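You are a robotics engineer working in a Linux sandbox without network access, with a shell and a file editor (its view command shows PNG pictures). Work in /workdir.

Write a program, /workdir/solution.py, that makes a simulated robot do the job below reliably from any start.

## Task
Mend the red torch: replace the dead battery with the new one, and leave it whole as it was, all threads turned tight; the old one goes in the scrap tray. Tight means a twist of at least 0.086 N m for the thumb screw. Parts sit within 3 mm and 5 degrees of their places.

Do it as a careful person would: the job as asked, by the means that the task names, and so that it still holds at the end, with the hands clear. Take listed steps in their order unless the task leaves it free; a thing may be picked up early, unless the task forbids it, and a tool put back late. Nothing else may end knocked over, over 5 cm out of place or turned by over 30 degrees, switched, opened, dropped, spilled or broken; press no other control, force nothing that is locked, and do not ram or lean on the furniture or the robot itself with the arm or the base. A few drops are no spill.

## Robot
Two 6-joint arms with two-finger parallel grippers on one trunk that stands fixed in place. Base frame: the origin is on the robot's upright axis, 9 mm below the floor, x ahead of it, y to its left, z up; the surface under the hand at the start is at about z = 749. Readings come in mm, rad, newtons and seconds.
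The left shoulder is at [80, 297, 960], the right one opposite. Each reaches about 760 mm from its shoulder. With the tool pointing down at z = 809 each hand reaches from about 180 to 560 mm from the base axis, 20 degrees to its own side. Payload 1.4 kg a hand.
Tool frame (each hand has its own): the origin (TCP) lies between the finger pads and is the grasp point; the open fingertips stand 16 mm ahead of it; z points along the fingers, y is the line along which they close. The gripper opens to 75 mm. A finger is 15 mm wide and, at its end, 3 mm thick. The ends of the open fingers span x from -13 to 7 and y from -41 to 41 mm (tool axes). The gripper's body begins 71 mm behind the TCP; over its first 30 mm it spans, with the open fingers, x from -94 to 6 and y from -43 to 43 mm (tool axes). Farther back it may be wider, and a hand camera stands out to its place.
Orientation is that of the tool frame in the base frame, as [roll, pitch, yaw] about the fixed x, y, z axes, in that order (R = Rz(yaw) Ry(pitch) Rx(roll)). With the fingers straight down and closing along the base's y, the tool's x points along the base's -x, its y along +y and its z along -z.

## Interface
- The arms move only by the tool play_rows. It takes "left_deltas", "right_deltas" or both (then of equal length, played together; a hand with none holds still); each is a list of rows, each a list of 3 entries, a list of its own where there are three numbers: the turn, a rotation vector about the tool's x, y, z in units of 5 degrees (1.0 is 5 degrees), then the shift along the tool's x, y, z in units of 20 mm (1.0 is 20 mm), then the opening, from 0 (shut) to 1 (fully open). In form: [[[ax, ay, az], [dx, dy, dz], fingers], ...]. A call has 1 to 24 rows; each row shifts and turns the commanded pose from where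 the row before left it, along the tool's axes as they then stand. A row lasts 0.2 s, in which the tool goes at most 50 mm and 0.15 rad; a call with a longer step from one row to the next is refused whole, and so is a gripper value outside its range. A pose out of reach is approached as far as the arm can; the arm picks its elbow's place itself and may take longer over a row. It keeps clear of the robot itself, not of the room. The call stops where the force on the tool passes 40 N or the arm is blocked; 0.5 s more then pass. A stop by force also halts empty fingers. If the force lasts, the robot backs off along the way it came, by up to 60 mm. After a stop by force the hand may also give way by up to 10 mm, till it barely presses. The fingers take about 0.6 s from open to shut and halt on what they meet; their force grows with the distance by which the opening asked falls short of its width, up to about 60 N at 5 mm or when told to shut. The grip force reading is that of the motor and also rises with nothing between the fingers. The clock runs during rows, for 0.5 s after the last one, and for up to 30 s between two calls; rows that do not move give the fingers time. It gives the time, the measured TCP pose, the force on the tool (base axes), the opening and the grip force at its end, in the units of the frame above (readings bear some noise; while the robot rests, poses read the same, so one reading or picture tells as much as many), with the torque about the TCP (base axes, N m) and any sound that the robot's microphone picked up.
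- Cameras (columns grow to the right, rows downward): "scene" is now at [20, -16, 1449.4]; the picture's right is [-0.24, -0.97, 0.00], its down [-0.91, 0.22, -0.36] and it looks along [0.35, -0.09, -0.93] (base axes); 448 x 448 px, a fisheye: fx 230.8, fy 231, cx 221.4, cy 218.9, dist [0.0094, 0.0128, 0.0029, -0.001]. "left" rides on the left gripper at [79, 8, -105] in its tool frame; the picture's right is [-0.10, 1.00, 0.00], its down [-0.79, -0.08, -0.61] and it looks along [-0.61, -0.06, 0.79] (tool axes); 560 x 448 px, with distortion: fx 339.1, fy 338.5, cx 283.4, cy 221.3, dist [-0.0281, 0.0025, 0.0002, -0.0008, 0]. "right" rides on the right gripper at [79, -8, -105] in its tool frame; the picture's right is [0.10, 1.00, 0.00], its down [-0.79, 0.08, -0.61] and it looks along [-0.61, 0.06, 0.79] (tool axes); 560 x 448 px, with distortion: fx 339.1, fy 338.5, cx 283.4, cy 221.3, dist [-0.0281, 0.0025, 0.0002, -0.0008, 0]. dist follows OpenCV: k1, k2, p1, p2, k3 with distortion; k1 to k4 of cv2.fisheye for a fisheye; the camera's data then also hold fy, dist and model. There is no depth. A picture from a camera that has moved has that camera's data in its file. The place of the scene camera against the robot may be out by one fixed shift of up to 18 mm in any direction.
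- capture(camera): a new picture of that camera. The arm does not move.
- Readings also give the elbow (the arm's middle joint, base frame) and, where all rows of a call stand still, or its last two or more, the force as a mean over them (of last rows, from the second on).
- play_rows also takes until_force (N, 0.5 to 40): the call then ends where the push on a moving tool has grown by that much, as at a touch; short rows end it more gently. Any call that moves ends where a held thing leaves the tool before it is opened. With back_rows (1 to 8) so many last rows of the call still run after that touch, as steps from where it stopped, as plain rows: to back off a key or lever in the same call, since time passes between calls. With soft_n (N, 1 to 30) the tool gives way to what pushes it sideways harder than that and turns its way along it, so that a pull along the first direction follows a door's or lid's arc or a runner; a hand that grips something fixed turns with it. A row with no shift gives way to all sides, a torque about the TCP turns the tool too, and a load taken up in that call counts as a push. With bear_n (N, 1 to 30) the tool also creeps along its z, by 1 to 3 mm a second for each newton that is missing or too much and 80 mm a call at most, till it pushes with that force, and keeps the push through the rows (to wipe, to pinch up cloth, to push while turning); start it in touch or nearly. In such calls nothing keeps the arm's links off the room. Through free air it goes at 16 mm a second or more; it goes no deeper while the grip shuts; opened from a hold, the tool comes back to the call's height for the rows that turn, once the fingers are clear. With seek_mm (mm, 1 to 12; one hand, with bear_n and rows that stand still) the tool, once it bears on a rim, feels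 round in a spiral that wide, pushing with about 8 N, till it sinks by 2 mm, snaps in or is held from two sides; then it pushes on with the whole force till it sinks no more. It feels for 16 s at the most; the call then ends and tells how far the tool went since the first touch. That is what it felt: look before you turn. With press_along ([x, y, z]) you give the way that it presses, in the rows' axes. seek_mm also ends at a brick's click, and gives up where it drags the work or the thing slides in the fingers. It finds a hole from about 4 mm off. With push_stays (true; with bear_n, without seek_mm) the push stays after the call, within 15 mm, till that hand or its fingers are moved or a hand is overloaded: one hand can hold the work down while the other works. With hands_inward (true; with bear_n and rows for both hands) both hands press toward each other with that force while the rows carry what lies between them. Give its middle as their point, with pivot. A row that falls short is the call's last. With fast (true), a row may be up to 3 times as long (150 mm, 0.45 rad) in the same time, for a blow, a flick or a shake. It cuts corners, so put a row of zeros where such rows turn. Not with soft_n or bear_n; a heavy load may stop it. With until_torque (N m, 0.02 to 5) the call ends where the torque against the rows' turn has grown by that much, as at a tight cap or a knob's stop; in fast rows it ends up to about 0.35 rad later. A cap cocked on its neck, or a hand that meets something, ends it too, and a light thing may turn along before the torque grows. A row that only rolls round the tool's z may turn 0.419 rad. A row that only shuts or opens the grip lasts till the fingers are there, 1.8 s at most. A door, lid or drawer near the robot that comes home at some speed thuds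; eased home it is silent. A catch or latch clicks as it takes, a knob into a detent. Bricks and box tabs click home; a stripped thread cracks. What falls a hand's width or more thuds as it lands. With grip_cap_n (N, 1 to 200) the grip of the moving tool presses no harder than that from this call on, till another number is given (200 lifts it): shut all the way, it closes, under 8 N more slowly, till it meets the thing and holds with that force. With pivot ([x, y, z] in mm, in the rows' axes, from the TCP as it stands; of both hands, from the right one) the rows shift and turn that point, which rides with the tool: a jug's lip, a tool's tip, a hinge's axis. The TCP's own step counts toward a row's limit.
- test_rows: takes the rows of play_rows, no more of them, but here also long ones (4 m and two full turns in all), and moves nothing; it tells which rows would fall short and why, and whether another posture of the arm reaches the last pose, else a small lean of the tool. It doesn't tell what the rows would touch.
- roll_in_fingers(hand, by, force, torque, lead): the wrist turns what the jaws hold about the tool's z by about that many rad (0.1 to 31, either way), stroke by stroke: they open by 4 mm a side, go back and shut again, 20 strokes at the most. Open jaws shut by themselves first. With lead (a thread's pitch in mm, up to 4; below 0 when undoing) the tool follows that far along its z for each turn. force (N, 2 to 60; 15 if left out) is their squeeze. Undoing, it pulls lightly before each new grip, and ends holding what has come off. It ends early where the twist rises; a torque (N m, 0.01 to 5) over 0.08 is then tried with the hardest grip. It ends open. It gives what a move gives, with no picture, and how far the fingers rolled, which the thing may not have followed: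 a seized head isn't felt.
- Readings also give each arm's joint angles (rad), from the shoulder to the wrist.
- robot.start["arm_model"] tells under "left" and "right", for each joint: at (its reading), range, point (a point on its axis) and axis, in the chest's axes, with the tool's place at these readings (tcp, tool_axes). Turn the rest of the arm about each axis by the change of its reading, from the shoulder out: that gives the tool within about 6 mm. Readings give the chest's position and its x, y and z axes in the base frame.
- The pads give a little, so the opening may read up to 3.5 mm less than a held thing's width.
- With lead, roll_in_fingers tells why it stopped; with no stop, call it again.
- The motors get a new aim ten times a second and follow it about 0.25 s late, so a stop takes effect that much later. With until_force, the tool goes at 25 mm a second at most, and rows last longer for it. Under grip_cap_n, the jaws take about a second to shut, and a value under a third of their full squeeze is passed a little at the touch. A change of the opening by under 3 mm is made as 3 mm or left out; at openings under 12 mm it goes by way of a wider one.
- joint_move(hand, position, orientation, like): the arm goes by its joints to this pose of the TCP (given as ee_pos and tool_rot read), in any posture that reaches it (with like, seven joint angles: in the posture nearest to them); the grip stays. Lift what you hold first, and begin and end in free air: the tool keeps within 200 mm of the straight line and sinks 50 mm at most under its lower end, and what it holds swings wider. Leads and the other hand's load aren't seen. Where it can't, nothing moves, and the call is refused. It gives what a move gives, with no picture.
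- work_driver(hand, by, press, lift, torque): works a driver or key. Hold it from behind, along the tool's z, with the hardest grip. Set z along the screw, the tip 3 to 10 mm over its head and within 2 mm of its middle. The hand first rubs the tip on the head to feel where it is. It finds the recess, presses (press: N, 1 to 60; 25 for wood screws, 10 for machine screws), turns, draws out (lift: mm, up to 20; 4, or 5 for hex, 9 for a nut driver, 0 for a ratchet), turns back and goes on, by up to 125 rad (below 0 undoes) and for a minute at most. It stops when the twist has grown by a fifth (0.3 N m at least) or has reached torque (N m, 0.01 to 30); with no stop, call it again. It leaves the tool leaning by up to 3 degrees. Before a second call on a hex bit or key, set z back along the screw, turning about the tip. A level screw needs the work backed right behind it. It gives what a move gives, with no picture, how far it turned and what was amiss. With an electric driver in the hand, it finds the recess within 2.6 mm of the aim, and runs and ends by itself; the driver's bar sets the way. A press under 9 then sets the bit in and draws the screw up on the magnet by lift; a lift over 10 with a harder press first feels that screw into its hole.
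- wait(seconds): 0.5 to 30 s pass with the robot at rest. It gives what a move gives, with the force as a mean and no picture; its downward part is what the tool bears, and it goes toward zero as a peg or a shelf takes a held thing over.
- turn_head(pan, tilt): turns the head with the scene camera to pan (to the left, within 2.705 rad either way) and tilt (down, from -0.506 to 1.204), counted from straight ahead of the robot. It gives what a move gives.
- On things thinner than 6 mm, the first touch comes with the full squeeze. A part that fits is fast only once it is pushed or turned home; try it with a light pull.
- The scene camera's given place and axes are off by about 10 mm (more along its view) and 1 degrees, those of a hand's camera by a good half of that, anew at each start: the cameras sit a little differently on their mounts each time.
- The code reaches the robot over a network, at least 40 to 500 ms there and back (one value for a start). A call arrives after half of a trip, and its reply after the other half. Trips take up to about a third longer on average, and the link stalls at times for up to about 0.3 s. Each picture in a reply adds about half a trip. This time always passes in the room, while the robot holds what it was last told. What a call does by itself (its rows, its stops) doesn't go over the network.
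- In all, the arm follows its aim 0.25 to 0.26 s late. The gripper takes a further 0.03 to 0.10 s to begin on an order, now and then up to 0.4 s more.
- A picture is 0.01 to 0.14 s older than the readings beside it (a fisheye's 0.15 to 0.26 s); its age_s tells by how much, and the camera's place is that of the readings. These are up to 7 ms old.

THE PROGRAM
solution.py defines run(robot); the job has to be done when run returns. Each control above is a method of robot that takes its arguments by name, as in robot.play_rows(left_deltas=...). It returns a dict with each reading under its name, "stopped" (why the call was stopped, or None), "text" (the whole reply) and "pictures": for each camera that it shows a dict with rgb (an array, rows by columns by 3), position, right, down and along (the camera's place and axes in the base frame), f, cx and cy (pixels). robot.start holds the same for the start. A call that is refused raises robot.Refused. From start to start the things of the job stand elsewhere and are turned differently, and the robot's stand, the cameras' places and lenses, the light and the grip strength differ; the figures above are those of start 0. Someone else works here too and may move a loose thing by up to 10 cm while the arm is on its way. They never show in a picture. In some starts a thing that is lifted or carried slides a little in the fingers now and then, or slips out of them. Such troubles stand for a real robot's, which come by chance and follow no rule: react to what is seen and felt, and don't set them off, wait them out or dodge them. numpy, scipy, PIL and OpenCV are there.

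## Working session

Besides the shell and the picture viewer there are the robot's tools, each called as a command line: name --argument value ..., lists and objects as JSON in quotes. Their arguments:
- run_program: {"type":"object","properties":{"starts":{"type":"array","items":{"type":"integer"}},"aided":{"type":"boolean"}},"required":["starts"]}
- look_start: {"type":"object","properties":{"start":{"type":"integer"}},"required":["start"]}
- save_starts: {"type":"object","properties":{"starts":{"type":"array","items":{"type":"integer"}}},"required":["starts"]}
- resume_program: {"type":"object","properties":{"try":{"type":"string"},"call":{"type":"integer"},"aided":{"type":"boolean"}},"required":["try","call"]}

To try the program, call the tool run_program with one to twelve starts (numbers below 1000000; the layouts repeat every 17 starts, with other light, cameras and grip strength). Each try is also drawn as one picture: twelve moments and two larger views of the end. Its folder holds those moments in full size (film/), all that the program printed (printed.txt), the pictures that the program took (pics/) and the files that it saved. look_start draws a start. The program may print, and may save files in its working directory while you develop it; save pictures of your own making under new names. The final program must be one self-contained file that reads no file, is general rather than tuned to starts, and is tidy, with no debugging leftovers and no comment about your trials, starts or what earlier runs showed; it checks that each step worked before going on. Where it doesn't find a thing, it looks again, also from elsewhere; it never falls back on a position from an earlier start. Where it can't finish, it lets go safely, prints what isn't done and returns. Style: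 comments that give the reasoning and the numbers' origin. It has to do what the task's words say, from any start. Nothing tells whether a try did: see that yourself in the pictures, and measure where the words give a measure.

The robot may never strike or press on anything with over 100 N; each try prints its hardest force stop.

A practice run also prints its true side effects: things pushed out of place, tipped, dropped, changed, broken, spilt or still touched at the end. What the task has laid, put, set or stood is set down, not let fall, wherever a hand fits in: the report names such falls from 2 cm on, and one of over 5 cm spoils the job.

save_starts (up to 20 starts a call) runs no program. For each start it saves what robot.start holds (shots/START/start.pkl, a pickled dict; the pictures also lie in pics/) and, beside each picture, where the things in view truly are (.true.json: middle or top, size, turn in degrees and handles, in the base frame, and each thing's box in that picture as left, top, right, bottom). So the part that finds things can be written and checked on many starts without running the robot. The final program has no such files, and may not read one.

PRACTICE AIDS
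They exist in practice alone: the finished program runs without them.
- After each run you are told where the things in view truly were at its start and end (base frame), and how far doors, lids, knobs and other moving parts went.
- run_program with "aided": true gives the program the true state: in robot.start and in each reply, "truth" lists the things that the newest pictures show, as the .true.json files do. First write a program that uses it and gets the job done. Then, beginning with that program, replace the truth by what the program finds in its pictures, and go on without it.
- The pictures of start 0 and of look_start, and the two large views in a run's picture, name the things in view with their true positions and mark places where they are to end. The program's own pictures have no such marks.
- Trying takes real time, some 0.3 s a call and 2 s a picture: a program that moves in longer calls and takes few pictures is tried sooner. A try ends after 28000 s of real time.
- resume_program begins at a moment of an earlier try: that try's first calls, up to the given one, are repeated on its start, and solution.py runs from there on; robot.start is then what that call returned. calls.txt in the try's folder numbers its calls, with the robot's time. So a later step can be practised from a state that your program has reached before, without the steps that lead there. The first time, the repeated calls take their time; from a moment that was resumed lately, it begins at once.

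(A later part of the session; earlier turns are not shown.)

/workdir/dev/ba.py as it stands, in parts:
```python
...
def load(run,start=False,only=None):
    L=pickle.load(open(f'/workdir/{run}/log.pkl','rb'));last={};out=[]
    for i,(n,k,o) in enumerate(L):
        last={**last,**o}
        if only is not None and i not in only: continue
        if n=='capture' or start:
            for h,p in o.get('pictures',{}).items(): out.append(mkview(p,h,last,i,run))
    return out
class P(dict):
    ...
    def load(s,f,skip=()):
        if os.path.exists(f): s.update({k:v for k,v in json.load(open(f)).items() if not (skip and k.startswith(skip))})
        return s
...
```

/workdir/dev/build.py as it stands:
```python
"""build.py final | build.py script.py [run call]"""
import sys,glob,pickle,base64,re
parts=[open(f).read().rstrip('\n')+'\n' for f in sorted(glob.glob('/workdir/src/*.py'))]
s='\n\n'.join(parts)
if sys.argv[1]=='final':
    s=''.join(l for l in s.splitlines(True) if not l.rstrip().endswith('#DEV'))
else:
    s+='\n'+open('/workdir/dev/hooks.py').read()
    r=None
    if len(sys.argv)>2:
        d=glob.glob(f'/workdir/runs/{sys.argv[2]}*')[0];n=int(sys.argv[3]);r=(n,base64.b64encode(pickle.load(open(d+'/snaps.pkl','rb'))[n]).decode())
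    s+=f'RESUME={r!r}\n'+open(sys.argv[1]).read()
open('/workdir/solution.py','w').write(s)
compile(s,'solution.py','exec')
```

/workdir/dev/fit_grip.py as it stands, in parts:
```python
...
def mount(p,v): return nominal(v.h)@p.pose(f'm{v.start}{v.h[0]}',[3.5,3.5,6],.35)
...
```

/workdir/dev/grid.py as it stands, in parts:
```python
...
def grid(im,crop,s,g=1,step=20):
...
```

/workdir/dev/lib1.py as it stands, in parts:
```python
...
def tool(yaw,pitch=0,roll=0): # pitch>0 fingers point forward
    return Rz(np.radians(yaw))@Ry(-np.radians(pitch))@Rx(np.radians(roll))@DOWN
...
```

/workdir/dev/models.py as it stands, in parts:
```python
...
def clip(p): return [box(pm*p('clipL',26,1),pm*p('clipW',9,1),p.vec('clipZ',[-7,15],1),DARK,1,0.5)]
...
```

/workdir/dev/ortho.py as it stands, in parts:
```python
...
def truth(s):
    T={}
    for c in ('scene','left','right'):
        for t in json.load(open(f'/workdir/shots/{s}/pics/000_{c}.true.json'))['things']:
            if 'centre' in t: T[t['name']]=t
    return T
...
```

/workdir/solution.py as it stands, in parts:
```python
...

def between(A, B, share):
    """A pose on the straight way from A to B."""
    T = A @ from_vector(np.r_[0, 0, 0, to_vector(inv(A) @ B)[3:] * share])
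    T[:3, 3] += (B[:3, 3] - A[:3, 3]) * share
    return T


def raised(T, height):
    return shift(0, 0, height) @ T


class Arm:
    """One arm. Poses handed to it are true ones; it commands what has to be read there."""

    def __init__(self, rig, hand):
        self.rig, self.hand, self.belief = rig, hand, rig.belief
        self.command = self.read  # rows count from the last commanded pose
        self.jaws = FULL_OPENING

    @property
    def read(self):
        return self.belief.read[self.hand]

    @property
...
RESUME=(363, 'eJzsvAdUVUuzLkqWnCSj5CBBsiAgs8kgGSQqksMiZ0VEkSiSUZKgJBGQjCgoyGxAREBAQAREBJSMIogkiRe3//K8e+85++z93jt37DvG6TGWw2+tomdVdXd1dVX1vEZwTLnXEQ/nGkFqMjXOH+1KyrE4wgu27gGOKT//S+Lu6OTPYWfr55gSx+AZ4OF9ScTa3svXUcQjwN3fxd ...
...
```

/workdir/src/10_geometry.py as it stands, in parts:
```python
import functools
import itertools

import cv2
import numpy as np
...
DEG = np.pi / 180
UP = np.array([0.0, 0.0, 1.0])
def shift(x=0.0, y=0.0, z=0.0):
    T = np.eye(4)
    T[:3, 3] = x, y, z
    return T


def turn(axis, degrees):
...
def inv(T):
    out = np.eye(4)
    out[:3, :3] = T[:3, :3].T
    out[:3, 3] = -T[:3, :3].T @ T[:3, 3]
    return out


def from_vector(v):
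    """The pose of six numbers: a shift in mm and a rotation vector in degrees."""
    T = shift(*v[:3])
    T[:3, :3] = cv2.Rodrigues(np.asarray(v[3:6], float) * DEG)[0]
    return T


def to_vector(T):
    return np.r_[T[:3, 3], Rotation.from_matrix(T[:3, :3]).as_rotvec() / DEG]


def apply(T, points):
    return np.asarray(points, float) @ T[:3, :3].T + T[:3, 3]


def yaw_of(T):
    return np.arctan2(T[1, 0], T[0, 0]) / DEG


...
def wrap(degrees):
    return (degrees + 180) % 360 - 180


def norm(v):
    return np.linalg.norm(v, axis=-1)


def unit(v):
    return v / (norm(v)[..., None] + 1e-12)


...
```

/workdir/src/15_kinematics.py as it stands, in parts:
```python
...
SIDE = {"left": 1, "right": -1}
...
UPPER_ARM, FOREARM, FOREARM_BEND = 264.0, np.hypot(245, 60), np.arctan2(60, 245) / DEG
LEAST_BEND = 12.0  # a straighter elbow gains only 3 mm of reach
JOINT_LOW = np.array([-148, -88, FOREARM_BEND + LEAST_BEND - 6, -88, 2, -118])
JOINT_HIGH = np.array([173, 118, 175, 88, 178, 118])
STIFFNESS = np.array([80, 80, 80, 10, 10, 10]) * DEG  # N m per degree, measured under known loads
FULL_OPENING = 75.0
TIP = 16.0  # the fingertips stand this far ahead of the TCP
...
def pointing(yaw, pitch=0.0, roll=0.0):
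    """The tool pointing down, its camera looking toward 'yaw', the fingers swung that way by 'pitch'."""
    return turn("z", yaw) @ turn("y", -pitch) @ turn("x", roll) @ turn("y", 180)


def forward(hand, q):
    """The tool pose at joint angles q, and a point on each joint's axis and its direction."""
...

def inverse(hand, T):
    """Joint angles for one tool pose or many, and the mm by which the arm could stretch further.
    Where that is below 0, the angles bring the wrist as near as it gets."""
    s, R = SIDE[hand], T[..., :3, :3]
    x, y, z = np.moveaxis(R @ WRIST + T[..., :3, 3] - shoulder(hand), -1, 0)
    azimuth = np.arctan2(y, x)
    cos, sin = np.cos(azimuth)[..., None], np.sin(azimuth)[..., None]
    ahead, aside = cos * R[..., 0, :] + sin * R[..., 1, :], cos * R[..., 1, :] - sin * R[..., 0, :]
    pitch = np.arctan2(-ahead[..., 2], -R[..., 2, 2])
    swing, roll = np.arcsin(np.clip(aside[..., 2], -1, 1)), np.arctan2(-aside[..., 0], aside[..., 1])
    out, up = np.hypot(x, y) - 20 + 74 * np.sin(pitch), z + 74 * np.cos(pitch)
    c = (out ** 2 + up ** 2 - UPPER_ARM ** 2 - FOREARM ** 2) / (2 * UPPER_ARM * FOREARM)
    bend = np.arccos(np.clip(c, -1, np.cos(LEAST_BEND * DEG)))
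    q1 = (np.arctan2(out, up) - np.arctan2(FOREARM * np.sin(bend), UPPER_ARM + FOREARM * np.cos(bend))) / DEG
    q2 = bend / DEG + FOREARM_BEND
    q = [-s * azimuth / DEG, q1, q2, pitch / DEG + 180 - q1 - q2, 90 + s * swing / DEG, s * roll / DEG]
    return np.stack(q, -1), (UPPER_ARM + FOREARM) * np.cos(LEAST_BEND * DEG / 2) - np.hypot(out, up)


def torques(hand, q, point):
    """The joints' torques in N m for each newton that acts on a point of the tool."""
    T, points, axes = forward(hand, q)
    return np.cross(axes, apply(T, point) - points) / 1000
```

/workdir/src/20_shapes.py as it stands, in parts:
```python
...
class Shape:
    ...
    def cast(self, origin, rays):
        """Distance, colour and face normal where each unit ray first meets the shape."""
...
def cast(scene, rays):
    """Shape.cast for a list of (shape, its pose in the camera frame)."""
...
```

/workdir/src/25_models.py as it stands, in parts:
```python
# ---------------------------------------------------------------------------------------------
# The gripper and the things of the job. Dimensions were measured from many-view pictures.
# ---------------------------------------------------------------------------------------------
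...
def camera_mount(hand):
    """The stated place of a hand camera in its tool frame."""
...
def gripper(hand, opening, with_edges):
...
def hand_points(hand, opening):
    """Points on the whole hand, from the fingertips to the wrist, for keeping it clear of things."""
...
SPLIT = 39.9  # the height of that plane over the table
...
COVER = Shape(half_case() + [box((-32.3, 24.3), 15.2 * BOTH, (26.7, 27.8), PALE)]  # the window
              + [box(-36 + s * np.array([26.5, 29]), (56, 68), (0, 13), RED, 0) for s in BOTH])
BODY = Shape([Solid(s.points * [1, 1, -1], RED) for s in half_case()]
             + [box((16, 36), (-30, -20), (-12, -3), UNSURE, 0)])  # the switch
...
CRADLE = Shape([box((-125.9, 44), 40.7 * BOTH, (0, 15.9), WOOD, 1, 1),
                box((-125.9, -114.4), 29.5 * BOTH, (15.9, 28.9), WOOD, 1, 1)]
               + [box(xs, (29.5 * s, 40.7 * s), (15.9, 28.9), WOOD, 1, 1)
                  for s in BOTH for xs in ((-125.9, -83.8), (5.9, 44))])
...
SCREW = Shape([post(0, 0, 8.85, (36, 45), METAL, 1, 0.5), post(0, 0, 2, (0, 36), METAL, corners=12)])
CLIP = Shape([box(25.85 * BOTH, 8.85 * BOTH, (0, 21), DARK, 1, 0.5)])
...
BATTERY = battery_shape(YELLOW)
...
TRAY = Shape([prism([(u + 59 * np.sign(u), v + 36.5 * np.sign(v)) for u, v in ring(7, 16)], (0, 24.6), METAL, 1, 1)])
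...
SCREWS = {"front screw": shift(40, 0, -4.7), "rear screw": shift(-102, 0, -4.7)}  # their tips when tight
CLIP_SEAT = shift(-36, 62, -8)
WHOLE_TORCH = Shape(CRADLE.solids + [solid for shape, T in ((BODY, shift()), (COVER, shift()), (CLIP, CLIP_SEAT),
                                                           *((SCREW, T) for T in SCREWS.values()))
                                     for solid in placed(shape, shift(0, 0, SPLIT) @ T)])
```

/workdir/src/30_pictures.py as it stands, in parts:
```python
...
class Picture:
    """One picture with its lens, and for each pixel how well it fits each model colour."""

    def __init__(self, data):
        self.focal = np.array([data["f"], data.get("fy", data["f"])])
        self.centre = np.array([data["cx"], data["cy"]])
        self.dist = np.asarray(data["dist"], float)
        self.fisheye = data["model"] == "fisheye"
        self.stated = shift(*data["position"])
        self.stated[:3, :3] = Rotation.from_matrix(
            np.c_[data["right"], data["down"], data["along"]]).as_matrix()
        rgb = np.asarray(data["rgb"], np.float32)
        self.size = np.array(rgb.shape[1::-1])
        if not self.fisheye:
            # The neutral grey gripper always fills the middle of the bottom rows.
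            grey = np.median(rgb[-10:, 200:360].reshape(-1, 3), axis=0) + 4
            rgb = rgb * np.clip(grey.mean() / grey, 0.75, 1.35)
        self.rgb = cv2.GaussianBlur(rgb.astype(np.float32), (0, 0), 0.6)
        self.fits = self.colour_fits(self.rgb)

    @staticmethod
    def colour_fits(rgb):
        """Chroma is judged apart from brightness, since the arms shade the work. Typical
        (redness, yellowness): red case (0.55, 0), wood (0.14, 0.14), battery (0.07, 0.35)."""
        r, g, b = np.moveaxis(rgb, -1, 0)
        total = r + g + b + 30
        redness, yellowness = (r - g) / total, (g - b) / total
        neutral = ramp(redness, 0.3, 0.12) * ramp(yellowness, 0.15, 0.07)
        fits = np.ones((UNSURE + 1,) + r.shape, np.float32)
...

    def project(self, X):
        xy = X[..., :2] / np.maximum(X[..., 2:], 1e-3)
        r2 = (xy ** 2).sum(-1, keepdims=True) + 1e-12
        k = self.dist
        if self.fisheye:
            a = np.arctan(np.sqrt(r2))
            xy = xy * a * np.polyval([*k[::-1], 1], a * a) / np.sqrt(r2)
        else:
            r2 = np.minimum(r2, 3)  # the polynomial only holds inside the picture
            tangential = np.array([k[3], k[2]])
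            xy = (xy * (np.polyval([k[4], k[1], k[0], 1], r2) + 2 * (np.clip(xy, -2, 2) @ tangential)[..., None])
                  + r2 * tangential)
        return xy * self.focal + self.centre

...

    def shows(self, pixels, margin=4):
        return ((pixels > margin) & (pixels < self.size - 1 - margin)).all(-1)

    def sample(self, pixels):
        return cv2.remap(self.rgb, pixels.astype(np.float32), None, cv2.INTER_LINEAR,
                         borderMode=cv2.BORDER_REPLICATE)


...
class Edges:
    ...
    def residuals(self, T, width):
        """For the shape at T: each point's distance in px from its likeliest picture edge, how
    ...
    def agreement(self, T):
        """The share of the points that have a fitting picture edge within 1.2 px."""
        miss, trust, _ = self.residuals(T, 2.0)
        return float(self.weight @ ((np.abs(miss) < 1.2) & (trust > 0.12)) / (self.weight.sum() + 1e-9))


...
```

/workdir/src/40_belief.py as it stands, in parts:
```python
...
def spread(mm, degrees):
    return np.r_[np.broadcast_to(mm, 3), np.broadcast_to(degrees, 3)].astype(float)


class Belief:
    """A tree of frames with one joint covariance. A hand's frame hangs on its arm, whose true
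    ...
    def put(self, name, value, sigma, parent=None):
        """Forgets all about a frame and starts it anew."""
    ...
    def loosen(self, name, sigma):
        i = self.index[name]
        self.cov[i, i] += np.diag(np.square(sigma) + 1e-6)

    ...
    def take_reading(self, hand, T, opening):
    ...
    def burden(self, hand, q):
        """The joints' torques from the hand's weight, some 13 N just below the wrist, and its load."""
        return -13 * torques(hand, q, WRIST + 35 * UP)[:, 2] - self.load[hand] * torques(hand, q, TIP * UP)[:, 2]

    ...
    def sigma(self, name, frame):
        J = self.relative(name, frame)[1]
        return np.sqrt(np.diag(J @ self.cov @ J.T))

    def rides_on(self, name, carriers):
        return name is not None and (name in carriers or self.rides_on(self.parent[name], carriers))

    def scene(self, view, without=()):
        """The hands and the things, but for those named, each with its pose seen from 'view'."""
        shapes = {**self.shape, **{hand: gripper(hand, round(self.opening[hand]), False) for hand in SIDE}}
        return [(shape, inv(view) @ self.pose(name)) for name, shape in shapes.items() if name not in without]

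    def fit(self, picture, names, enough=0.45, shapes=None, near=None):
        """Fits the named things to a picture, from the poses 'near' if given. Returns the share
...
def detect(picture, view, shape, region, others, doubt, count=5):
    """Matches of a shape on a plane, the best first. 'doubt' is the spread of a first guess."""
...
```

View /workdir/dev/m.png

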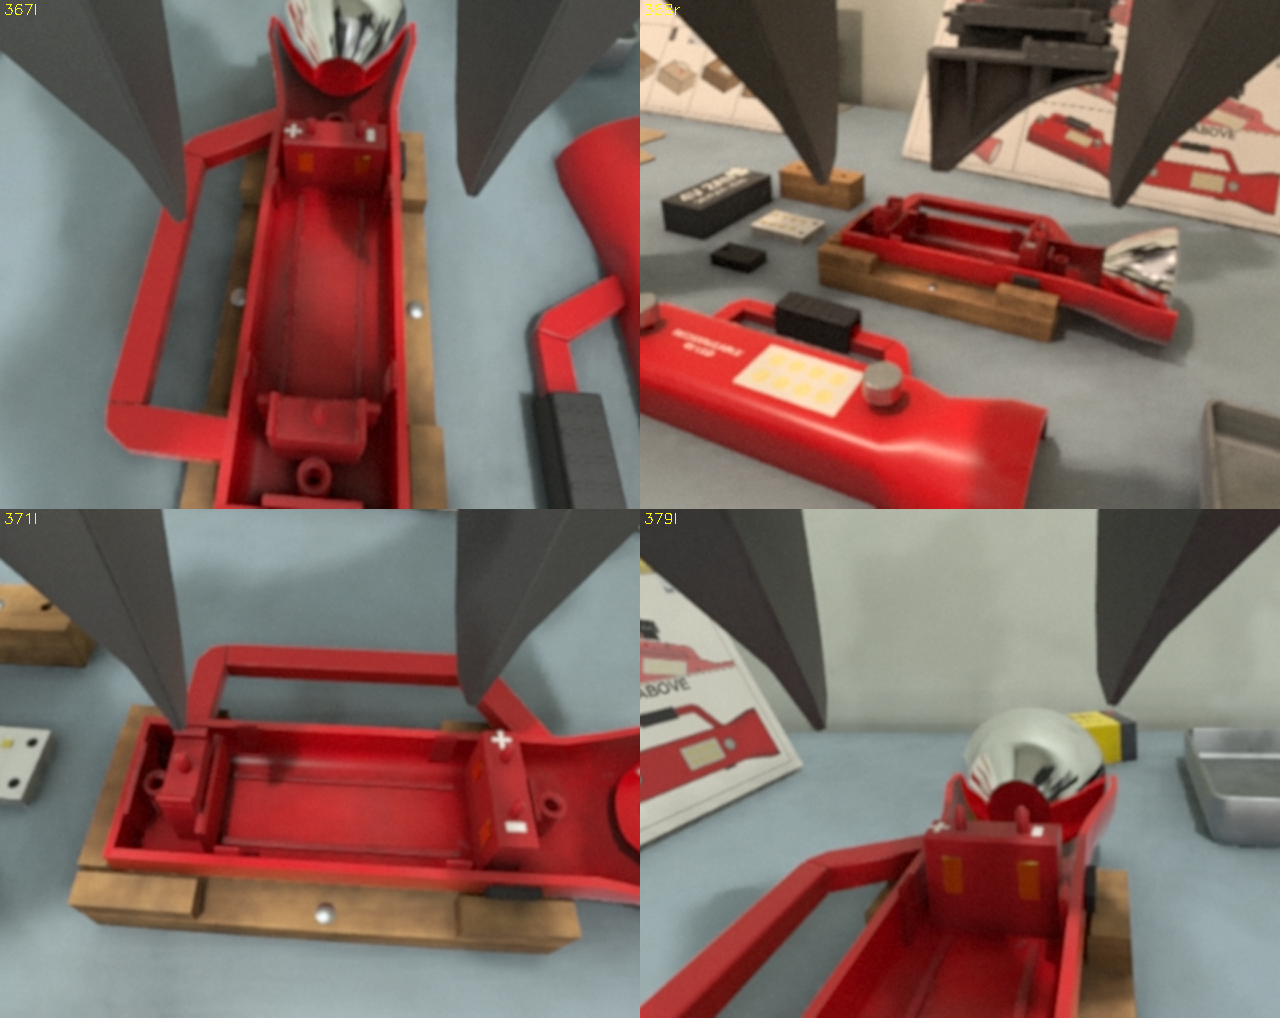

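```bash
cd /workdir && for r in 012 017 020; do echo "#### $r"; awk '/^def main/{f=1} f' runs/${r}_start0/solution.py | cut -c1-220; cut -c1-175 runs/$r*/printed.txt | grep -v "fit\|true" | sed 's/ M\[[^]]*\]//' | head -20; done
```

```text
#### 012
def main(rig,b,L,R):
  C=lambda z: b.pose('cover')@shift(0,0,5+z)@pointing(0)@shift(0,0,-TIP)
  V=b.pose('table')@viewpose(R,np.array([-10,20,50]),110,55,260)
  R.swing(V)
  L.swing(C(60),75);pic=L.look();b.fit(pic,['cover','body','cradle','clip'])
  L.move(C(0),10);pic=L.look();b.fit(pic,['cover','body','cradle','clip'])
  L.grip(0,20);snap(rig,'cover gripped')
  for i in range(5):
    L.play([(raised(L.command,5),0)]*2);R.look();tr(rig,'clip','cover','body')
    if b.pose('left','table')[2,3]>70: break
  L.look()
72 t209/2 R11  p[39.1 -93.9 106.2] r[109.5 54.7 0.3] lag[4.6 0.8 -0.2] F[-0 0 3] o75.0 g0.1 
73 t212/3 L11  p[4.0 1.4 121.2] r[0.4 0.4 -0.6] lag[0.9 -0.3 0.3] F[5 2 0] o74.8 g0.0 
75 t214/5 L6  p[4.7 0.1 63.4] r[0.2 0.4 -0.5] lag[1.8 0.5 2.4] F[1 0 0] o74.8 g0.2 
77 t217/9 L2 grip_cap_n=20 p[4.5 -0.2 61.0] r[0.1 0.1 -0.4] lag[0.9 0.3 -0.0] F[1 1 0] o55.8 g17.7 
== SNAP 77 cover gripped
78 t219/12 L2  p[3.8 -0.3 61.4] r[0.2 0.0 -0.6] lag[0.3 0.3 -4.6] F[1 0 0] o55.8 g18.0 
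80 t220/15 L2  p[3.6 -1.5 62.8] r[0.1 -0.2 -0.7] lag[0.1 -0.9 -8.3] F[-3 -1 -2] o55.8 g18.2 
82 t222/19 L2  p[3.4 -1.8 65.2] r[0.1 -0.3 -0.9] lag[-0.1 -1.1 -10.9] F[0 1 -4] o55.8 g17.6 
84 t223/22 L2  p[2.9 -2.1 73.2] r[0.0 -0.3 -0.8] lag[-0.5 -1.3 -7.9] F[0 0 -2] o55.8 g18.7 {'heard': 'pop'}
== SNAP 86 end
#### 017
def main(rig,b,L,R):
    survey(rig,b,L,[-30,0,50],VIEWS[1:],[['cradle','body']],175)
    C=lambda h,p=0: b.pose('body')@shift(-74,0,13+h)@pointing(0,p)@shift(-5.8,0,-TIP)
    L.swing(C(50),36);pic=L.look();b.fit(pic,['body','cradle']);snap(rig,'over keeper')
    L.move(C(4),10);L.settle(C(4),1,2);L.move(C(-16),5,jaws=27)
    L.grip(0,200);L.look();snap(rig,'gripped')
    for p in range(2,22,2):
        r=L.move(C(-16,p))
        if p%4==0 or r.get('heard'): L.look();tr(rig,'keeper','body','dead')
        if r.get('heard') or r['stopped']: break
    L.move(C(0,0),4);L.look();tr(rig,'keeper','body','dead');snap(rig,'rocked')
    for h in (4,8,12,16): L.move(C(h));L.look();tr(rig,'keeper','body')
view 170 [0.92]
view 172 [0.86]
view 174 [0.69]
view 176 [0.8]
view 178 [0.93]
view 180 [0.82]
view 182 [0.31]
view 184 [0.84]
185 t350/37 L11  p[-66.8 1.2 119.2] r[-0.5 -0.1 -0.5] lag[-0.3 -0.6 0.3] F[-5 -3 -1] o36.0 g0.0 
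== SNAP 186 over keeper
187 t353/39 L5  p[-67.3 1.8 75.8] r[-0.2 0.3 -0.4] lag[-1.2 0.7 3.4] F[0 -1 2] o36.0 g0.1 
188 t354/40 L1  p[-67.2 -0.2 70.6] r[-0.5 -0.4 -0.7] lag[-2.4 -0.6 1.5] F[-4 -2 1] o36.0 g0.0 
189 t355/40 L1  p[-64.3 0.9 72.1] r[-0.5 0.1 -0.8] lag[-0.5 -0.7 1.3] F[2 2 -1] o36.0 g0.1 
190 t356/41 L4  p[-64.6 0.7 66.8] r[-0.4 0.1 -0.3] lag[1.3 -0.0 14.5] F[1 1 9] o27.4 g0.0 
191 t358/43 L2 grip_cap_n=200 p[-64.8 1.0 66.9] r[-0.3 0.1 -0.3] lag[1.1 0.1 14.6] F[1 0 8] o20.8 g60.1 
== SNAP 192 gripped
193 t359/46 L1  p[-65.3 1.1 67.3] r[-0.4 2.0 -0.0] lag[1.1 0.3 14.8] F[6 1 7] o20.8 g59.5 
194 t360/47 L1  p[-66.1 1.2 67.4] r[-0.3 3.8 0.0] lag[0.9 0.4 14.7] F[-0 -2 8] o20.8 g60.4 {'heard': 'pop'}
196 t362/51 L4  p[-65.6 0.6 69.5] r[-0.4 0.4 -0.9] lag[0.4 -0.4 1.2] F[-7 -3 1] o20.8 g60.0 
== SNAP 197 rocked
#### 020
def main(rig,b,L,R):
    H=lambda h,back=0: b.pose('body')@shift(25,-17,14+h)@pointing(100,58)@turn('z',90)@shift(0,0,-TIP-back)
    print(R.room(H(30,50)),R.room(H(0)),R.room(H(-40)))
    R.swing(H(40,60),0);pic=R.look();b.fit(pic,['body','cradle'])
    R.move(H(12));pic=R.look();b.fit(pic,['body','cradle']);R.settle(H(6),1,2);R.look();L.look()
    R.move(H(-30),5);R.look();snap(rig,'held')
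    C=lambda h,p=0: b.pose('body')@shift(-33,0,h)@pointing(0,p)@shift(0,0,-TIP)
    for h in range(5,65,5):
        L.move(C(h),3)
        if h%10==0: L.look();tr(rig,'dead','body')
        if DEV.truth.get('torch body',{'centre':[0,0,0]})['centre'][2]>790: return
    snap(rig,'battery out')
31.980432519197805 31.56385349603312 31.563611135890753
223 t390/4 R13  p[42.6 -81.1 134.0] r[8.9 -0.1 56.7] lag[4.9 -1.6 -0.7] F[2 1 3] o0.0 g45.8 
225 t392/7 R3  p[32.8 -35.5 76.4] r[9.3 -0.2 56.9] lag[3.4 -5.5 2.1] F[-0 -5 4] o0.0 g46.2 
227 t393/10 R1  p[29.2 -32.3 65.3] r[9.6 0.2 56.6] lag[3.3 -7.6 -0.9] F[0 -1 4] o0.0 g45.7 
228 t394/11 R1  p[29.1 -28.3 69.3] r[9.7 0.2 57.3] lag[3.0 -5.7 0.1] F[-0 1 -2] o0.0 g46.5 
231 t397/16 R8  p[26.2 -26.3 60.1] r[11.1 -1.0 61.3] lag[-3.2 4.7 27.8] F[2 -7 8] o0.0 g45.4 
== SNAP 232 held
233 t399/19 L2  p[-31.1 0.4 56.3] r[-0.4 -0.1 -0.8] lag[-0.2 -0.2 -4.2] F[-0 0 -2] o43.6 g35.9 
234 t400/20 L2  p[-31.9 0.6 56.6] r[-0.3 -0.2 -0.8] lag[-1.0 -0.1 -8.9] F[0 0 -4] o43.6 g36.1 
236 t402/23 L2  p[-31.4 -0.2 57.5] r[-0.4 -0.3 -0.9] lag[-0.4 -0.9 -13.0] F[1 1 -5] o43.6 g36.0 
237 t403/25 L2  p[-32.2 1.0 59.6] r[-0.3 -0.5 -1.0] lag[-1.2 0.2 -15.9] F[0 0 -7] o43.6 g36.2 
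239 t404/27 L2  p[-32.2 1.1 62.3] r[-0.3 -0.7 -1.1] lag[-1.3 0.2 -18.3] F[1 1 -7] o43.6 g36.2 
240 t405/29 L2  p[-33.2 0.5 70.9] r[-0.3 -0.9 -1.2] lag[-2.3 -0.4 -14.7] F[-0 1 -5] o43.6 g36.3 
242 t407/32 L2  p[-34.1 0.6 81.6] r[-0.3 -0.8 -1.1] lag[-3.2 -0.4 -8.9] F[-4 -3 -3] o43.6 g36.5 
243 t408/35 L2  p[-34.6 0.1 85.4] r[-0.3 -0.9 -1.3] lag[-3.7 -0.9 -10.1] F[-4 -2 -3] o43.6 g35.9 
245 t410/37 L2  p[-33.6 0.8 91.6] r[-0.3 -0.9 -1.1] lag[-2.7 -0.3 -8.9] F[-2 -0 -4] o43.6 g36.4 
246 t411/39 L2  p[-32.6 1.2 95.3] r[-0.3 -0.8 -1.1] lag[-1.7 0.0 -10.2] F[1 0 -3] o43.6 g35.7 
248 t412/42 L2  p[-32.9 1.3 100.9] r[-0.3 -0.9 -1.1] lag[-2.0 0.1 -9.6] F[-3 -3 -4] o43.6 g36.4 
249 t413/44 L2  p[-33.0 0.7 106.3] r[-0.3 -0.8 -1.1] lag[-2.1 -0.6 -9.2] F[0 0 -4] o43.6 g35.7 
== SNAP 250 battery out
```

```bash
cd /workdir && python3 - <<'E'
p='src/15_kinematics.py';s=open(p).read()
s=s.replace('''LEAST_BEND = 12.0  # a straighter elbow gains only 3 mm of reach
JOINT_LOW = np.array([-148, -88, FOREARM_BEND + LEAST_BEND - 6, -88, 2, -118])
''','''JOINT_LOW = np.array([-148, -88, FOREARM_BEND + 3, -88, 2, -118])
''')
s=s.replace("def inverse(hand, T):","def inverse(hand, T, least_bend=0.0):").replace("LEAST_BEND","least_bend")
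open(p,'w').write(s)
p='src/10_geometry.py';s=open(p).read()
s=s.replace('''def yaw_of(T):''','''def between(A, B, share):
    """A pose on the straight way from A to B."""
    T = A @ from_vector(np.r_[0, 0, 0, to_vector(inv(A) @ B)[3:] * share])
    T[:3, 3] += (B[:3, 3] - A[:3, 3]) * share
    return T


def line(A, B, mm, degrees):
    """The straight way from A to B in steps no longer than given."""
    v = to_vector(inv(A) @ B)
    n = int(max(norm(v[:3]) / mm, norm(v[3:]) / degrees)) + 1
    return [between(A, B, (k + 1) / n) for k in range(n)]


def raised(T, height):
    return shift(0, 0, height) @ T


def bearing(v):
    return np.arctan2(v[1], v[0]) / DEG


def yaw_of(T):''').replace("    return np.arctan2(T[1, 0], T[0, 0]) / DEG","    return bearing(T[:, 0])")
s=s.replace("import itertools\n","import itertools\nfrom typing import NamedTuple\n")
open(p,'w').write(s)
p='src/40_belief.py';s=open(p).read()
s=s.replace('''    def scene(self, view''','''    def skin(self, name, frame):
        """Points on a thing and on all that rides on it."""
        return np.vstack([apply(self.pose(other, frame), shape.skin)
                          for other, shape in self.shape.items() if self.rides_on(other, [name])])

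    def scene(self, view''')
open(p,'w').write(s)
E
cat > src/50_arms.py <<'E'
# ---------------------------------------------------------------------------------------------
# Moving the arms
# ---------------------------------------------------------------------------------------------

class Trouble(Exception):
    """A step did not work out."""


class Space:
    """The things that a hand has to keep clear of: all but those named and what rides on them."""

    def __init__(self, belief, without):
        self.things = [(shape, inv(belief.pose(name)))
                       for name, shape in belief.shape.items() if not belief.rides_on(name, without)]

    def gap(self, points):
        return min((shape.gap(apply(T, points)) for shape, T in self.things), default=40)


class Arm:
    """One arm. It is told true poses in the cradle's frame and commands what leads there. Its
    joints are springs, so a push is set by how far the command lies beyond the tool."""

    def __init__(self, rig, hand):
        self.rig, self.hand, self.belief = rig, hand, rig.belief
        self.command = self.read  # rows count from the last commanded pose
        self.jaws = FULL_OPENING
        self.lag = np.zeros(6)  # degrees by which the joints lately came to rest off their command
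        self.held = None

    @property
    def read(self):
        return self.belief.read[self.hand]

    @property
    def pose(self):
        return self.belief.pose(self.hand)

    @property
    def base(self):
        return self.belief.pose(self.hand + " base")

    @property
    def shoulder(self):
        return apply(self.base, shoulder(self.hand))

    @property
    def opening(self):
        return self.belief.opening[self.hand]

    def joints(self, T):
        # An elbow that is bent by less than 12 degrees gains only 3 mm of reach.
        q, stretch = inverse(self.hand, inv(self.base) @ T @ inv(self.belief.value[self.hand]), 12)
        return q - self.belief.value[self.hand + " offsets"], stretch

    def room(self, T):
        """Degrees or mm left to the nearest limit, for one pose or many."""
        q, stretch = self.joints(T)
        return np.minimum(np.minimum(q - JOINT_LOW, JOINT_HIGH - q).min(-1), stretch)

    def give(self, q):
        """The degrees that each joint gives way for each newton that the fingertips exert."""
        return torques(self.hand, q, TIP * UP) @ self.base[:3, :3].T / STIFFNESS[:, None]

    def aim(self, T, push=0 * UP):
        """The command that makes the tool exert the force 'push' at T."""
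        q = self.joints(T)[0]
        q = (q - self.belief.value[self.hand + " sag"] * self.belief.burden(self.hand, q) - self.lag
             + self.give(q) @ (push + self.belief.load[self.hand] * UP))
        return forward(self.hand, np.clip(q, JOINT_LOW, JOINT_HIGH))[0]

    def strain(self):
        """How far the joints lie behind their command beyond lag and load, and their give."""
        q = inverse(self.hand, self.read)[0]
        give = self.give(q)
        return inverse(self.hand, self.command)[0] + self.lag - q - give[:, 2] * self.belief.load[self.hand], give

    @property
    def push(self):
        """The force that the tool exerts. The springs tell it far better than the motors do."""
        strain, give = self.strain()
        return np.linalg.lstsq(give, strain, rcond=None)[0]

    def play(self, steps, **options):
        """Plays rows through a list of (command, opening)."""
        limits = (140, 25) if options.get("fast") else (48, 8.5)  # just under a row's
        starts = [self.command] + [T for T, _ in steps]
        steps = [(P, jaws) for start, (T, jaws) in zip(starts, steps) for P in line(start, T, *limits)]
        for first in range(0, len(steps), 24):
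            rows, last = [], self.command
            for T, jaws in steps[first:first + 24]:
                v = to_vector(inv(last) @ T).round(5)
                rows.append([(v[3:] / 5).tolist(), (v[:3] / 20).tolist(), float(jaws) / FULL_OPENING])
                last = T
            self.command = last  #DEV
            reply = self.rig.call("play_rows", **{self.hand + "_deltas": rows}, **options)
            self.command, self.jaws = last, jaws
            if reply["stopped"] or "out of reach" in reply["text"]:
                self.command = self.read  # the robot then counts from where the tool has got to
                raise Trouble(f"the {self.hand} arm stopped: {reply['stopped'] or 'out of reach'}")

    def follow(self, poses, jaws=None):
        """Moves through free air, and learns the joints' lag from where they come to rest."""
        self.play([(self.aim(T), self.jaws if jaws is None else jaws) for T in poses])
        self.lag = np.clip(self.lag - 0.7 * self.strain()[0], -1.5, 1.5)

    def move(self, T, mm=25.0, jaws=None):
        self.follow(line(self.pose, T, mm, 7), jaws)

    def settle(self, T, within=0.8, tries=4):
        for _ in range(tries):
            miss = (self.pose - T)[:3] @ [0, 0, TIP, 1]
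            if norm(miss * [1, 1, 0.5]) < within:
                break
            self.move(T, 12)

    def press(self, T, push, mm=6.0, jaws=None, **options):
        """Moves in touch with something, to T or as far toward it as the force 'push' gets."""
        jaws = self.jaws if jaws is None else jaws
        self.play([(P, jaws) for P in line(self.command, self.aim(T, push), mm, 3)], **options)

    def grip(self, jaws, force=None):
        self.play([(self.command, jaws)] * 2, **({} if force is None else {"grip_cap_n": force}))

    def travel(self, goal, jaws=None):
        """To 'goal' with all joints turning evenly, which keeps them in range, and lifted just
        enough to clear the things: what slips out on the way has little height to fall."""
        jaws = self.jaws if jaws is None else jaws
        space, base = Space(self.belief, [self.hand]), self.base
        points = [hand_points(self.hand, round(max(width, self.opening * bool(self.held)))) for width in (self.jaws, jaws)]
        points = np.vstack(points + ([self.belief.skin(self.held, self.hand)] if self.held else []))

        def lift(T):
            X = apply(T, points)
            lowest = max(0, 42 - X[:, 2].min())  # over low things that have no model
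            return next((h for h in lowest + np.arange(0, 150, 5) if space.gap(X + h * UP) > 16), 150)

        a, b = (inverse(self.hand, inv(base) @ T, 12)[0] for T in (self.pose, goal))
        n = int(max(np.abs(b - a).max() / 7, np.abs(b - a)[:3].max() / 4)) + 2
        way = [base @ forward(self.hand, q)[0] for q in np.linspace(a, b, n)]
        # Each lift begins a step early, lasts a step longer and then slopes off.
        apart = np.abs(np.arange(n)[:, None] - np.arange(n))
        lifts = (np.array([lift(T) for T in way]) - 20 * np.maximum(apart - 1, 0)).max(1)
        if lifts[0] > 12:
            self.move(raised(way[0], lifts[0]))
        self.follow([raised(T, h) for T, h in zip(way[1:-1], lifts[1:])] + [raised(goal, lifts[-1])]
                    + line(raised(goal, lifts[-1]), goal, 25, 7), jaws)

    def view(self, point, distance, pitch=0.0, swing=0.0):
        """A pose from which the camera sees a point just short of the fingertips."""
        yaw = bearing(point - self.shoulder) + swing
        poses = []
        for lean in np.arange(pitch, 56, 5):
            T = turn("z", -swing) @ pointing(yaw, lean) @ turn("z", -swing)
            T = shift(*(point - apply(T @ camera_mount(self.hand), distance * unit(np.array([0, -0.25, 1]))))) @ T
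            poses.append(raised(T, max(0, 130 - T[2, 3])))
        return poses[np.minimum(self.room(np.array(poses)), 8).argmax()]

    def look(self):
        return Picture(self.rig.call("capture", camera=self.hand)["pictures"][self.hand], self.hand)


class Rig:
    """The robot with its belief and with all that it has heard."""

    def __init__(self, robot):
        self.robot, self.readings, self.belief, self.sounds = robot, {}, Belief(), []
        self.note(robot.start)
        self.arms = self.left, self.right = Arm(self, "left"), Arm(self, "right")
        self.bench = Bench()

    def note(self, reply):
        self.readings.update(reply)
        if reply.get("heard"):
            self.sounds.append(str(reply["heard"]))
        for hand in SIDE:
            T = shift(*self.readings[hand + "_ee_pos"])
            T[:3, :3] = Rotation.from_euler("xyz", self.readings[hand + "_tool_rot"]).as_matrix()
            self.belief.take_reading(hand, T, self.readings[hand + "_opening"])

    def call(self, control, **arguments):
        try:
            reply = getattr(self.robot, control)(**arguments)
        except self.robot.Refused as refusal:
            raise Trouble(f"{control} was refused: {refusal}") from refusal
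        self.note(reply)
        dev_call(self, control, arguments, reply)  #DEV
        return reply

    def other(self, arm):
        return self.right if arm is self.left else self.left
E
python3 - <<'E'
p='/workdir/src/30_pictures.py';s=open(p).read()
a=s.index('    def __init__(self, data):');b=s.index('    @staticmethod')
s=s[:a]+'''    def __init__(self, data, hand):
        self.camera = hand + " camera"
        self.focal = np.array([data["f"], data.get("fy", data["f"])])
        self.centre = np.array([data["cx"], data["cy"]])
        self.dist = np.asarray(data.get("dist", np.zeros(5)), float)
        rgb = np.asarray(data["rgb"], np.float32)
        self.size = np.array(rgb.shape[1::-1])
        # The neutral grey gripper always fills the middle of the bottom rows.
        grey = np.median(rgb[-10:, 200:360].reshape(-1, 3), axis=0) + 4
        self.rgb = cv2.GaussianBlur(np.float32(rgb * np.clip(grey.mean() / grey, 0.75, 1.35)), (0, 0), 0.6)
        self.fits = self.colour_fits(self.rgb)

'''+s[b:]
a=s.index('    def project(self');b=s.index('    def shows')
s=s[:a]+'''    def project(self, X):
        xy = X[..., :2] / np.maximum(X[..., 2:], 1e-3)
        r2 = np.minimum((xy ** 2).sum(-1, keepdims=True), 3)  # the polynomial only holds inside the picture
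        k, tangential = self.dist, self.dist[[3, 2]]
        radial = np.polyval([k[4], k[1], k[0], 1], r2) + 2 * (np.clip(xy, -2, 2) @ tangential)[..., None]
        return (xy * radial + r2 * tangential) * self.focal + self.centre

    def rays(self, pixels):
        xy = ((np.asarray(pixels, float) - self.centre) / self.focal).reshape(-1, 1, 2)
        xy = cv2.undistortPoints(xy, np.eye(3), self.dist)[:, 0] if len(xy) else np.zeros((0, 2))
        return unit(np.c_[xy, np.ones(len(xy))])

'''+s[b:]
s=s.replace("One picture with its lens,","A hand camera's picture with its lens,")
open(p,'w').write(s)
E
cat > src/55_seeing.py <<'E'
# ---------------------------------------------------------------------------------------------
# Finding the things and keeping track of them
# ---------------------------------------------------------------------------------------------

LYING = spread([1, 1, 0.3], [0.3, 0.3, 1])  # how well a thing just set down on the bench is known


class Bench:
    """Which points round the cradle have been seen to be bare bench."""

    def __init__(self):
        self.grid = np.stack(np.meshgrid(np.arange(-400, 301, 10.0), np.arange(-300, 131, 10.0), [0.0]), -1)[:, :, 0]
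        self.votes = np.zeros(self.grid.shape[:2])

    def note(self, belief, picture):
        view = belief.pose(picture.camera)
        X = apply(inv(view), self.grid)
        pixels = picture.project(X)
        seen = picture.shows(pixels) & (X[..., 2] > 20)
        seen[seen] = np.isinf(cast(belief.scene(view), unit(X[seen]))[0])
        # Most of what lies near the cradle is bench. Shadows change its brightness but not its hue.
        near = seen & (norm(self.grid) < 220)
        if near.sum() > 100:
            colour = np.log(picture.sample(pixels) + 5)
            colour -= np.median(colour[near], axis=0)
            alike = (np.ptp(colour, axis=-1) < 0.14) & (np.abs(colour.mean(-1)) < 0.7)
            self.votes += seen * np.where(alike, 1, -1)

    def clearance(self, points):
        """The distance from each point to the nearest one that isn't known to be bare."""
        distance = 10 * cv2.distanceTransform(np.pad(np.uint8(self.votes > 0), 1), cv2.DIST_L2, 5)
        cell = np.clip(np.rint((points - self.grid[0, 0])[..., :2] / 10) + 1, 0, np.array(distance.shape[::-1]) - 1)
        return distance[cell[..., 1].astype(int), cell[..., 0].astype(int)]


def add(belief, name, shape, T, sigma, parent="cradle"):
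    belief.put(name, T, sigma, parent)
    belief.shape[name] = shape


def see(arm, *apart):
    """Takes a picture and fits the cradle and the torch to it, but for the parts named."""
    belief, picture = arm.belief, arm.look()
    covered = belief.parent["cover"] == "body"
    names = ["cradle", "body"] + (["cover", "clip", *SCREWS] if covered else [])
    belief.fit(picture, [name for name in names if not belief.rides_on(name, apart)])
    return picture


def jolted(belief):
    """The torch lies loose in its cradle: a touch can slide it along, or roll it a little."""
    belief.loosen("body", spread([1.5, 0.8, 0.1], [0.7, 0.1, 0.4]))


def rest(arm):
    """Draws an arm in, 250 mm from its shoulder and toward its own end of the bench."""
    toward = np.array([-300, 100, 0] if arm.hand == "left" else [200, -125, 0]) - arm.shoulder
    T = shift(*(arm.shoulder[:2] + 250 * unit(toward[:2])), 240) @ pointing(bearing(toward), 20)
    if norm((arm.pose - T)[:3, 3]) > 30:
        arm.travel(T, FULL_OPENING)


def go(arm, T, jaws=None):
    """Travels with the other arm out of the way."""
    rest(arm.rig.other(arm))
    arm.travel(T, jaws)


def find_torch(rig):
    """Finds the torch in the hand cameras, swinging the arms about their shoulders if need be."""
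    belief = rig.belief
    pictures = [Picture(rig.robot.start["pictures"][arm.hand], arm.hand) for arm in rig.arms]
    for arm, picture in zip(rig.arms, pictures):
        # The fingers in a picture tell how the camera sits on its mount.
        belief.fit(picture, [arm.hand], shapes=[gripper(arm.hand, arm.opening, True)])

    def views():
        yield from pictures[::-1]
        for swing, arm in itertools.product((25, -50, 25), rig.arms):
            arm.move(shift(*arm.shoulder) @ turn("z", swing) @ shift(*-arm.shoulder) @ arm.pose)
            yield arm.look()

    for picture in views():
        view = belief.pose(picture.camera)
        plane = inv(view) @ shift(0, 0, 740)  # the bench is within about 10 mm of that height
        match = detect(picture, plane, WHOLE_TORCH, ((200, 750), (-450, 500)), belief.scene(view),
                       spread([6, 6, 10], [2, 2, 3]), 3)[0]
        if match.share > 0.68:  # other things reach 0.55 at most
            T = view @ match.poses[0]
            add(belief, "cradle", CRADLE, shift(*T[:3, 3]) @ turn("z", yaw_of(T)), spread(40, [0.05, 0.05, 10]), None)
            if belief.fit(picture, ["cradle"], shapes=[WHOLE_TORCH], near=match.poses) > 0.6:
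                return
            del belief.shape["cradle"]
            belief.put("cradle", np.eye(4), spread(0, 0))
    raise Trouble("the torch is nowhere in sight")


def survey(rig):
    """Looks at the torch from several sides with each hand, which calibrates the arms."""
    belief = rig.belief
    find_torch(rig)
    add(belief, "body", BODY, shift(0, 0, SPLIT), spread([1, 1, 0.1], [0.5, 0.1, 0.5]))
    add(belief, "cover", COVER, shift(), spread(0.05, 0.05), "body")
    add(belief, "clip", CLIP, CLIP_SEAT, spread(0.3, 0.3), "cover")
    for name, T in SCREWS.items():
        add(belief, name, SCREW, T, spread(0.2, 0.1), "cover")
    rig.bench.note(belief, see(rig.left))
    rig.bench.note(belief, see(rig.right))
    for arm in rig.arms[::-1]:
        for point, distance, swing in (((-60, -90, 0), 360, -40), ((-90, -60, 0), 340, 35), ((-20, 0, 50), 210, 0)):
            go(arm, arm.view(np.array(point), distance, swing=swing))
            rig.bench.note(belief, see(arm))
        if belief.sigma("body", arm.hand)[:3].max() > 1.5:
            raise Trouble(f"the {arm.hand} camera can't make out the torch")


def spot(rig, picture, name, shape, around):
    """Searches a picture for a thing that lies on the bench within 250 mm of the pose 'around'."""
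    belief = rig.belief
    view = belief.pose(picture.camera)
    riders = [other for other in belief.shape if belief.rides_on(other, [name])]
    x, y = around[:2, 3]
    matches = detect(picture, inv(view), shape, ((x - 250, x + 250), (y - 250, y + 250)), belief.scene(view, riders),
                     spread([4, 4, 2], [1, 1, 5]), 6)
    # Of the two ways round that look nearly alike, the one nearer to how it lay is likelier.
    match = max(matches, key=lambda m: m.share + 0.04 * (inv(around) @ view @ m.poses[0])[0, 0])
    dev_spot(name, [(m.share, view @ m.poses[0]) for m in matches])  #DEV
    if match.share < 0.6:
        return False
    T = view @ match.poses[0]
    add(belief, name, shape, shift(*T[:2, 3]) @ turn("z", yaw_of(T)), LYING * [8, 8, 1, 1, 1, 4])
    return belief.fit(picture, [name], near=match.poses) > 0.5


def find(rig, name, shape, around):
    """Looks for a thing with both hands in turn, first round 'around' and then all over the bench."""
    elsewhere = [np.array([x, y, 0.0]) for x in (-220, 0, 200) for y in (-130, 110)]
    for point in [around[:3, 3]] + sorted(elsewhere, key=lambda p: norm(p - around[:3, 3])):
        for arm in sorted(rig.arms, key=lambda a: norm(a.shoulder - point)):
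            T = arm.view(point, 320)
            if not arm.held and arm.room(T) > 0:
                go(arm, T, FULL_OPENING)
                if spot(rig, see(arm), name, shape, shift(*(point - around[:3, 3])) @ around):
                    return
    raise Trouble(f"the {name} is nowhere in sight")
E
cat > dev/hooks.py <<'E'
# development hooks
import pickle, os, base64, zlib, traceback, time
np.set_printoptions(precision=2, suppress=True, linewidth=200)
class DEV:
    log=[]; n=0; verbose=True; truth={}; snaps={}; draw=True; out='.'; t0=time.time(); torch=None; rig=None
def ff(v,d=1): return ' '.join(f'{x:.{d}f}' for x in v)
def dev_truth(reply):
    for t in reply.get('truth') or []:
        if 'centre' in t: DEV.truth[t['name']]=t
    if DEV.torch is None and 'case cover' in DEV.truth:
        t=DEV.truth['case cover'];DEV.torch=shift(*t['centre'][:2],t['foot_top_z'][0])@turn('z',t['yaw'])@shift(0,-14.5,-40)
def dev_state(b):
    d=dict(b.__dict__);d['shape']={n:[k for k,v in globals().items() if v is s][0] for n,s in b.shape.items()}
    return pickle.dumps(d)
def dev_restore(b,blob):
    d=pickle.loads(blob);d['shape']={n:globals()[k] for n,k in d['shape'].items()};b.__dict__.update(d)
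def dev_call(rig,control,k,o):
    DEV.n+=1;dev_truth(o);o=dict(o);o['n']=DEV.n
    o['pictures']={c:{a:(None if a=='rgb' else v) for a,v in p.items()}|{'key':p['rgb'][200,200:208].tobytes()} for c,p in (o.get('pictures') or {}).items()}
    if control=='capture': o['belief']=zlib.compress(dev_state(rig.belief))
    else: o['arms']={a.hand:(a.command,a.lag,a.pose) for a in rig.arms}
    DEV.log.append((control,k,o))
    if control=='capture' or not DEV.verbose: return
    for h in [h for h in SIDE if h+'_deltas' in k or k.get('hand')==h] or ['left']:
        a=getattr(rig,h);T=a.pose;R=a.base[:3,:3];r=rig.readings
        e=Rotation.from_matrix((T@turn('y',180))[:3,:3]).as_euler('ZYX',degrees=True)*[1,-1,1]
        extra={a:b for a,b in o.items() if not a.startswith(('left','right','chest','head','clock','text','pictures','truth','stopped in','stops so','arms')) and b is not None and a!='n'}
        opt=' '.join(f'{a}={b}' for a,b in k.items() if not a.endswith('deltas') and a!='hand')
        print(f"{DEV.n} t{r['clock']:.0f} {h[0].upper()}{len(k.get(h+'_deltas',[])) or control} {opt} tip[{ff(apply(T,TIP*UP))}] r[{ff(e)}] push[{ff(a.push)}] Mz{r[h+'_moment'][2]} o{r[h+'_opening']} g{r[h+'_grip_force']:.0f}",extra or '')
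def dev_spot(name,L):
    if DEV.verbose: print('   spot',name,'; '.join(f'{s:.2f} [{ff(T[:3,3],0)} {yaw_of(T):.0f}]' for s,T in L[:3]))
def dev_fit(b,pic,names,m,d,share,enough):
    found,poses,z=m.found,m.poses,m.z
    if m.count<8:
        if DEV.verbose: print("   fit: not in view",names[0])
        return
    if DEV.verbose: print(f"   fit {DEV.n}{pic.camera[0]} {share:.2f}{'' if share>=enough else ' NO'} z{norm(z):.1f}",'; '.join(f"{n} {e.agreement(T):.2f}/{len(e)}"+(f" [{ff(x)}]" if i==0 else '') for i,(n,e,T,x) in enumerate(zip(names,found,poses,d.reshape(-1,6)))))
    if not DEV.draw: return
    s=2
    if not hasattr(pic,'im'): pic.im=cv2.resize(np.clip(255*(np.maximum(pic.rgb[...,::-1],0)/255.)**.8,0,255).astype(np.uint8),None,fx=s,fy=s,interpolation=cv2.INTER_CUBIC);pic.n=DEV.n
    for E,T in zip(found,poses):
        if not len(E): continue
        r,t,_=E.residuals(T,2.);u=(pic.project(apply(T,E.points))+.5)*s-.5
        for a,m,c in zip(u,r,t):
            cv2.circle(pic.im,tuple(np.rint(a*16).astype(int)),16,(255,0,255) if share<enough else (0,255,0) if abs(m)<.6 and c>.12 else (0,255,255) if abs(m)<1.2 and c>.12 else (255,128,0),-1,cv2.LINE_AA,4)
    cv2.imwrite(f'{DEV.out}/fit_{pic.n:04d}.jpg',pic.im[::-1,::-1],[cv2.IMWRITE_JPEG_QUALITY,80])
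def dev_save():
    pickle.dump(DEV.log,open('log.pkl','wb'));pickle.dump(DEV.snaps,open('snaps.pkl','wb'))
def dev_snap(tag=''):
    rig=DEV.rig
    if rig is None: return
    print('== SNAP',DEV.n,tag,f'({time.time()-DEV.t0:.0f} s)')
    if DEV.n in DEV.snaps: return
    DEV.snaps[DEV.n]=zlib.compress(pickle.dumps((dev_state(rig.belief),{h:{k:v for k,v in getattr(rig,h).__dict__.items() if k not in('rig','belief')} for h in SIDE},rig.readings|{'pictures':{}},DEV.torch,rig.bench.votes)))
def dev_resume(rig,resume):
    st,arms,readings,DEV.torch,rig.bench.votes=pickle.loads(zlib.decompress(base64.b64decode(resume[1])));DEV.n=resume[0]
    dev_restore(rig.belief,st)
    for h in SIDE: getattr(rig,h).__dict__.update(arms[h])
def dev_say(*a): print('   >',*[ff(x) if isinstance(x,np.ndarray) and x.ndim==1 else ff(to_vector(x)) if isinstance(x,np.ndarray) else round(float(x),2) if isinstance(x,(float,np.floating)) else x for x in a])
def dev_true(*names):
    if DEV.rig is None: return
    for t in DEV.rig.readings.get('truth') or []:
        if 'centre' in t and any(n in t['name'] for n in names):
            T=inv(DEV.torch)@shift(*t['centre']);print('    true',t['name'],ff(T[:3,3]),'yaw',round(wrap(t.get('yaw',0)-yaw_of(DEV.torch))),'tilt',t.get('tilt'),ff(np.array(t.get('foot_top_z',[0,0]))-DEV.torch[2,3],0))
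def run(robot):
    rig=DEV.rig=Rig(robot);DEV.log.append(('start',{},dict(robot.start)))
    try:
        if RESUME: dev_resume(rig,RESUME)
        dev_truth(robot.start)
        main(rig,rig.belief,rig.left,rig.right)
    finally: dev_snap('end');dev_save()
E
cat > dev/x.py <<'E'
def main(rig,b,L,R):
    survey(rig);dev_snap('surveyed')
    find(rig,'tray',TRAY,shift(190,-60,0));dev_true('tray');dev_say(b.pose('tray'))
    find(rig,'new battery',BATTERY,shift(170,60,0));dev_true('new');dev_say(b.pose('new battery'))
    cv2.imwrite('bench.png',cv2.resize(np.uint8(np.clip(128+60*rig.bench.votes,0,255))[::-1],None,fx=5,fy=5,interpolation=0))
E
python3 dev/build.py dev/x.py; ls runs/023*/pics | head -20; df -h /workdir | tail -1
```

```text
425_right.json
425_right.png
430_left.json
430_left.png
431_right.json
431_right.png
432_right.json
432_right.png
434_left.json
434_left.png
435_right.json
435_right.png
436_right.json
436_right.png
438_left.json
438_left.png
439_right.json
439_right.png
440_right.json
440_right.png
/dev/vda        252G  1.9G   80G   3% /
```

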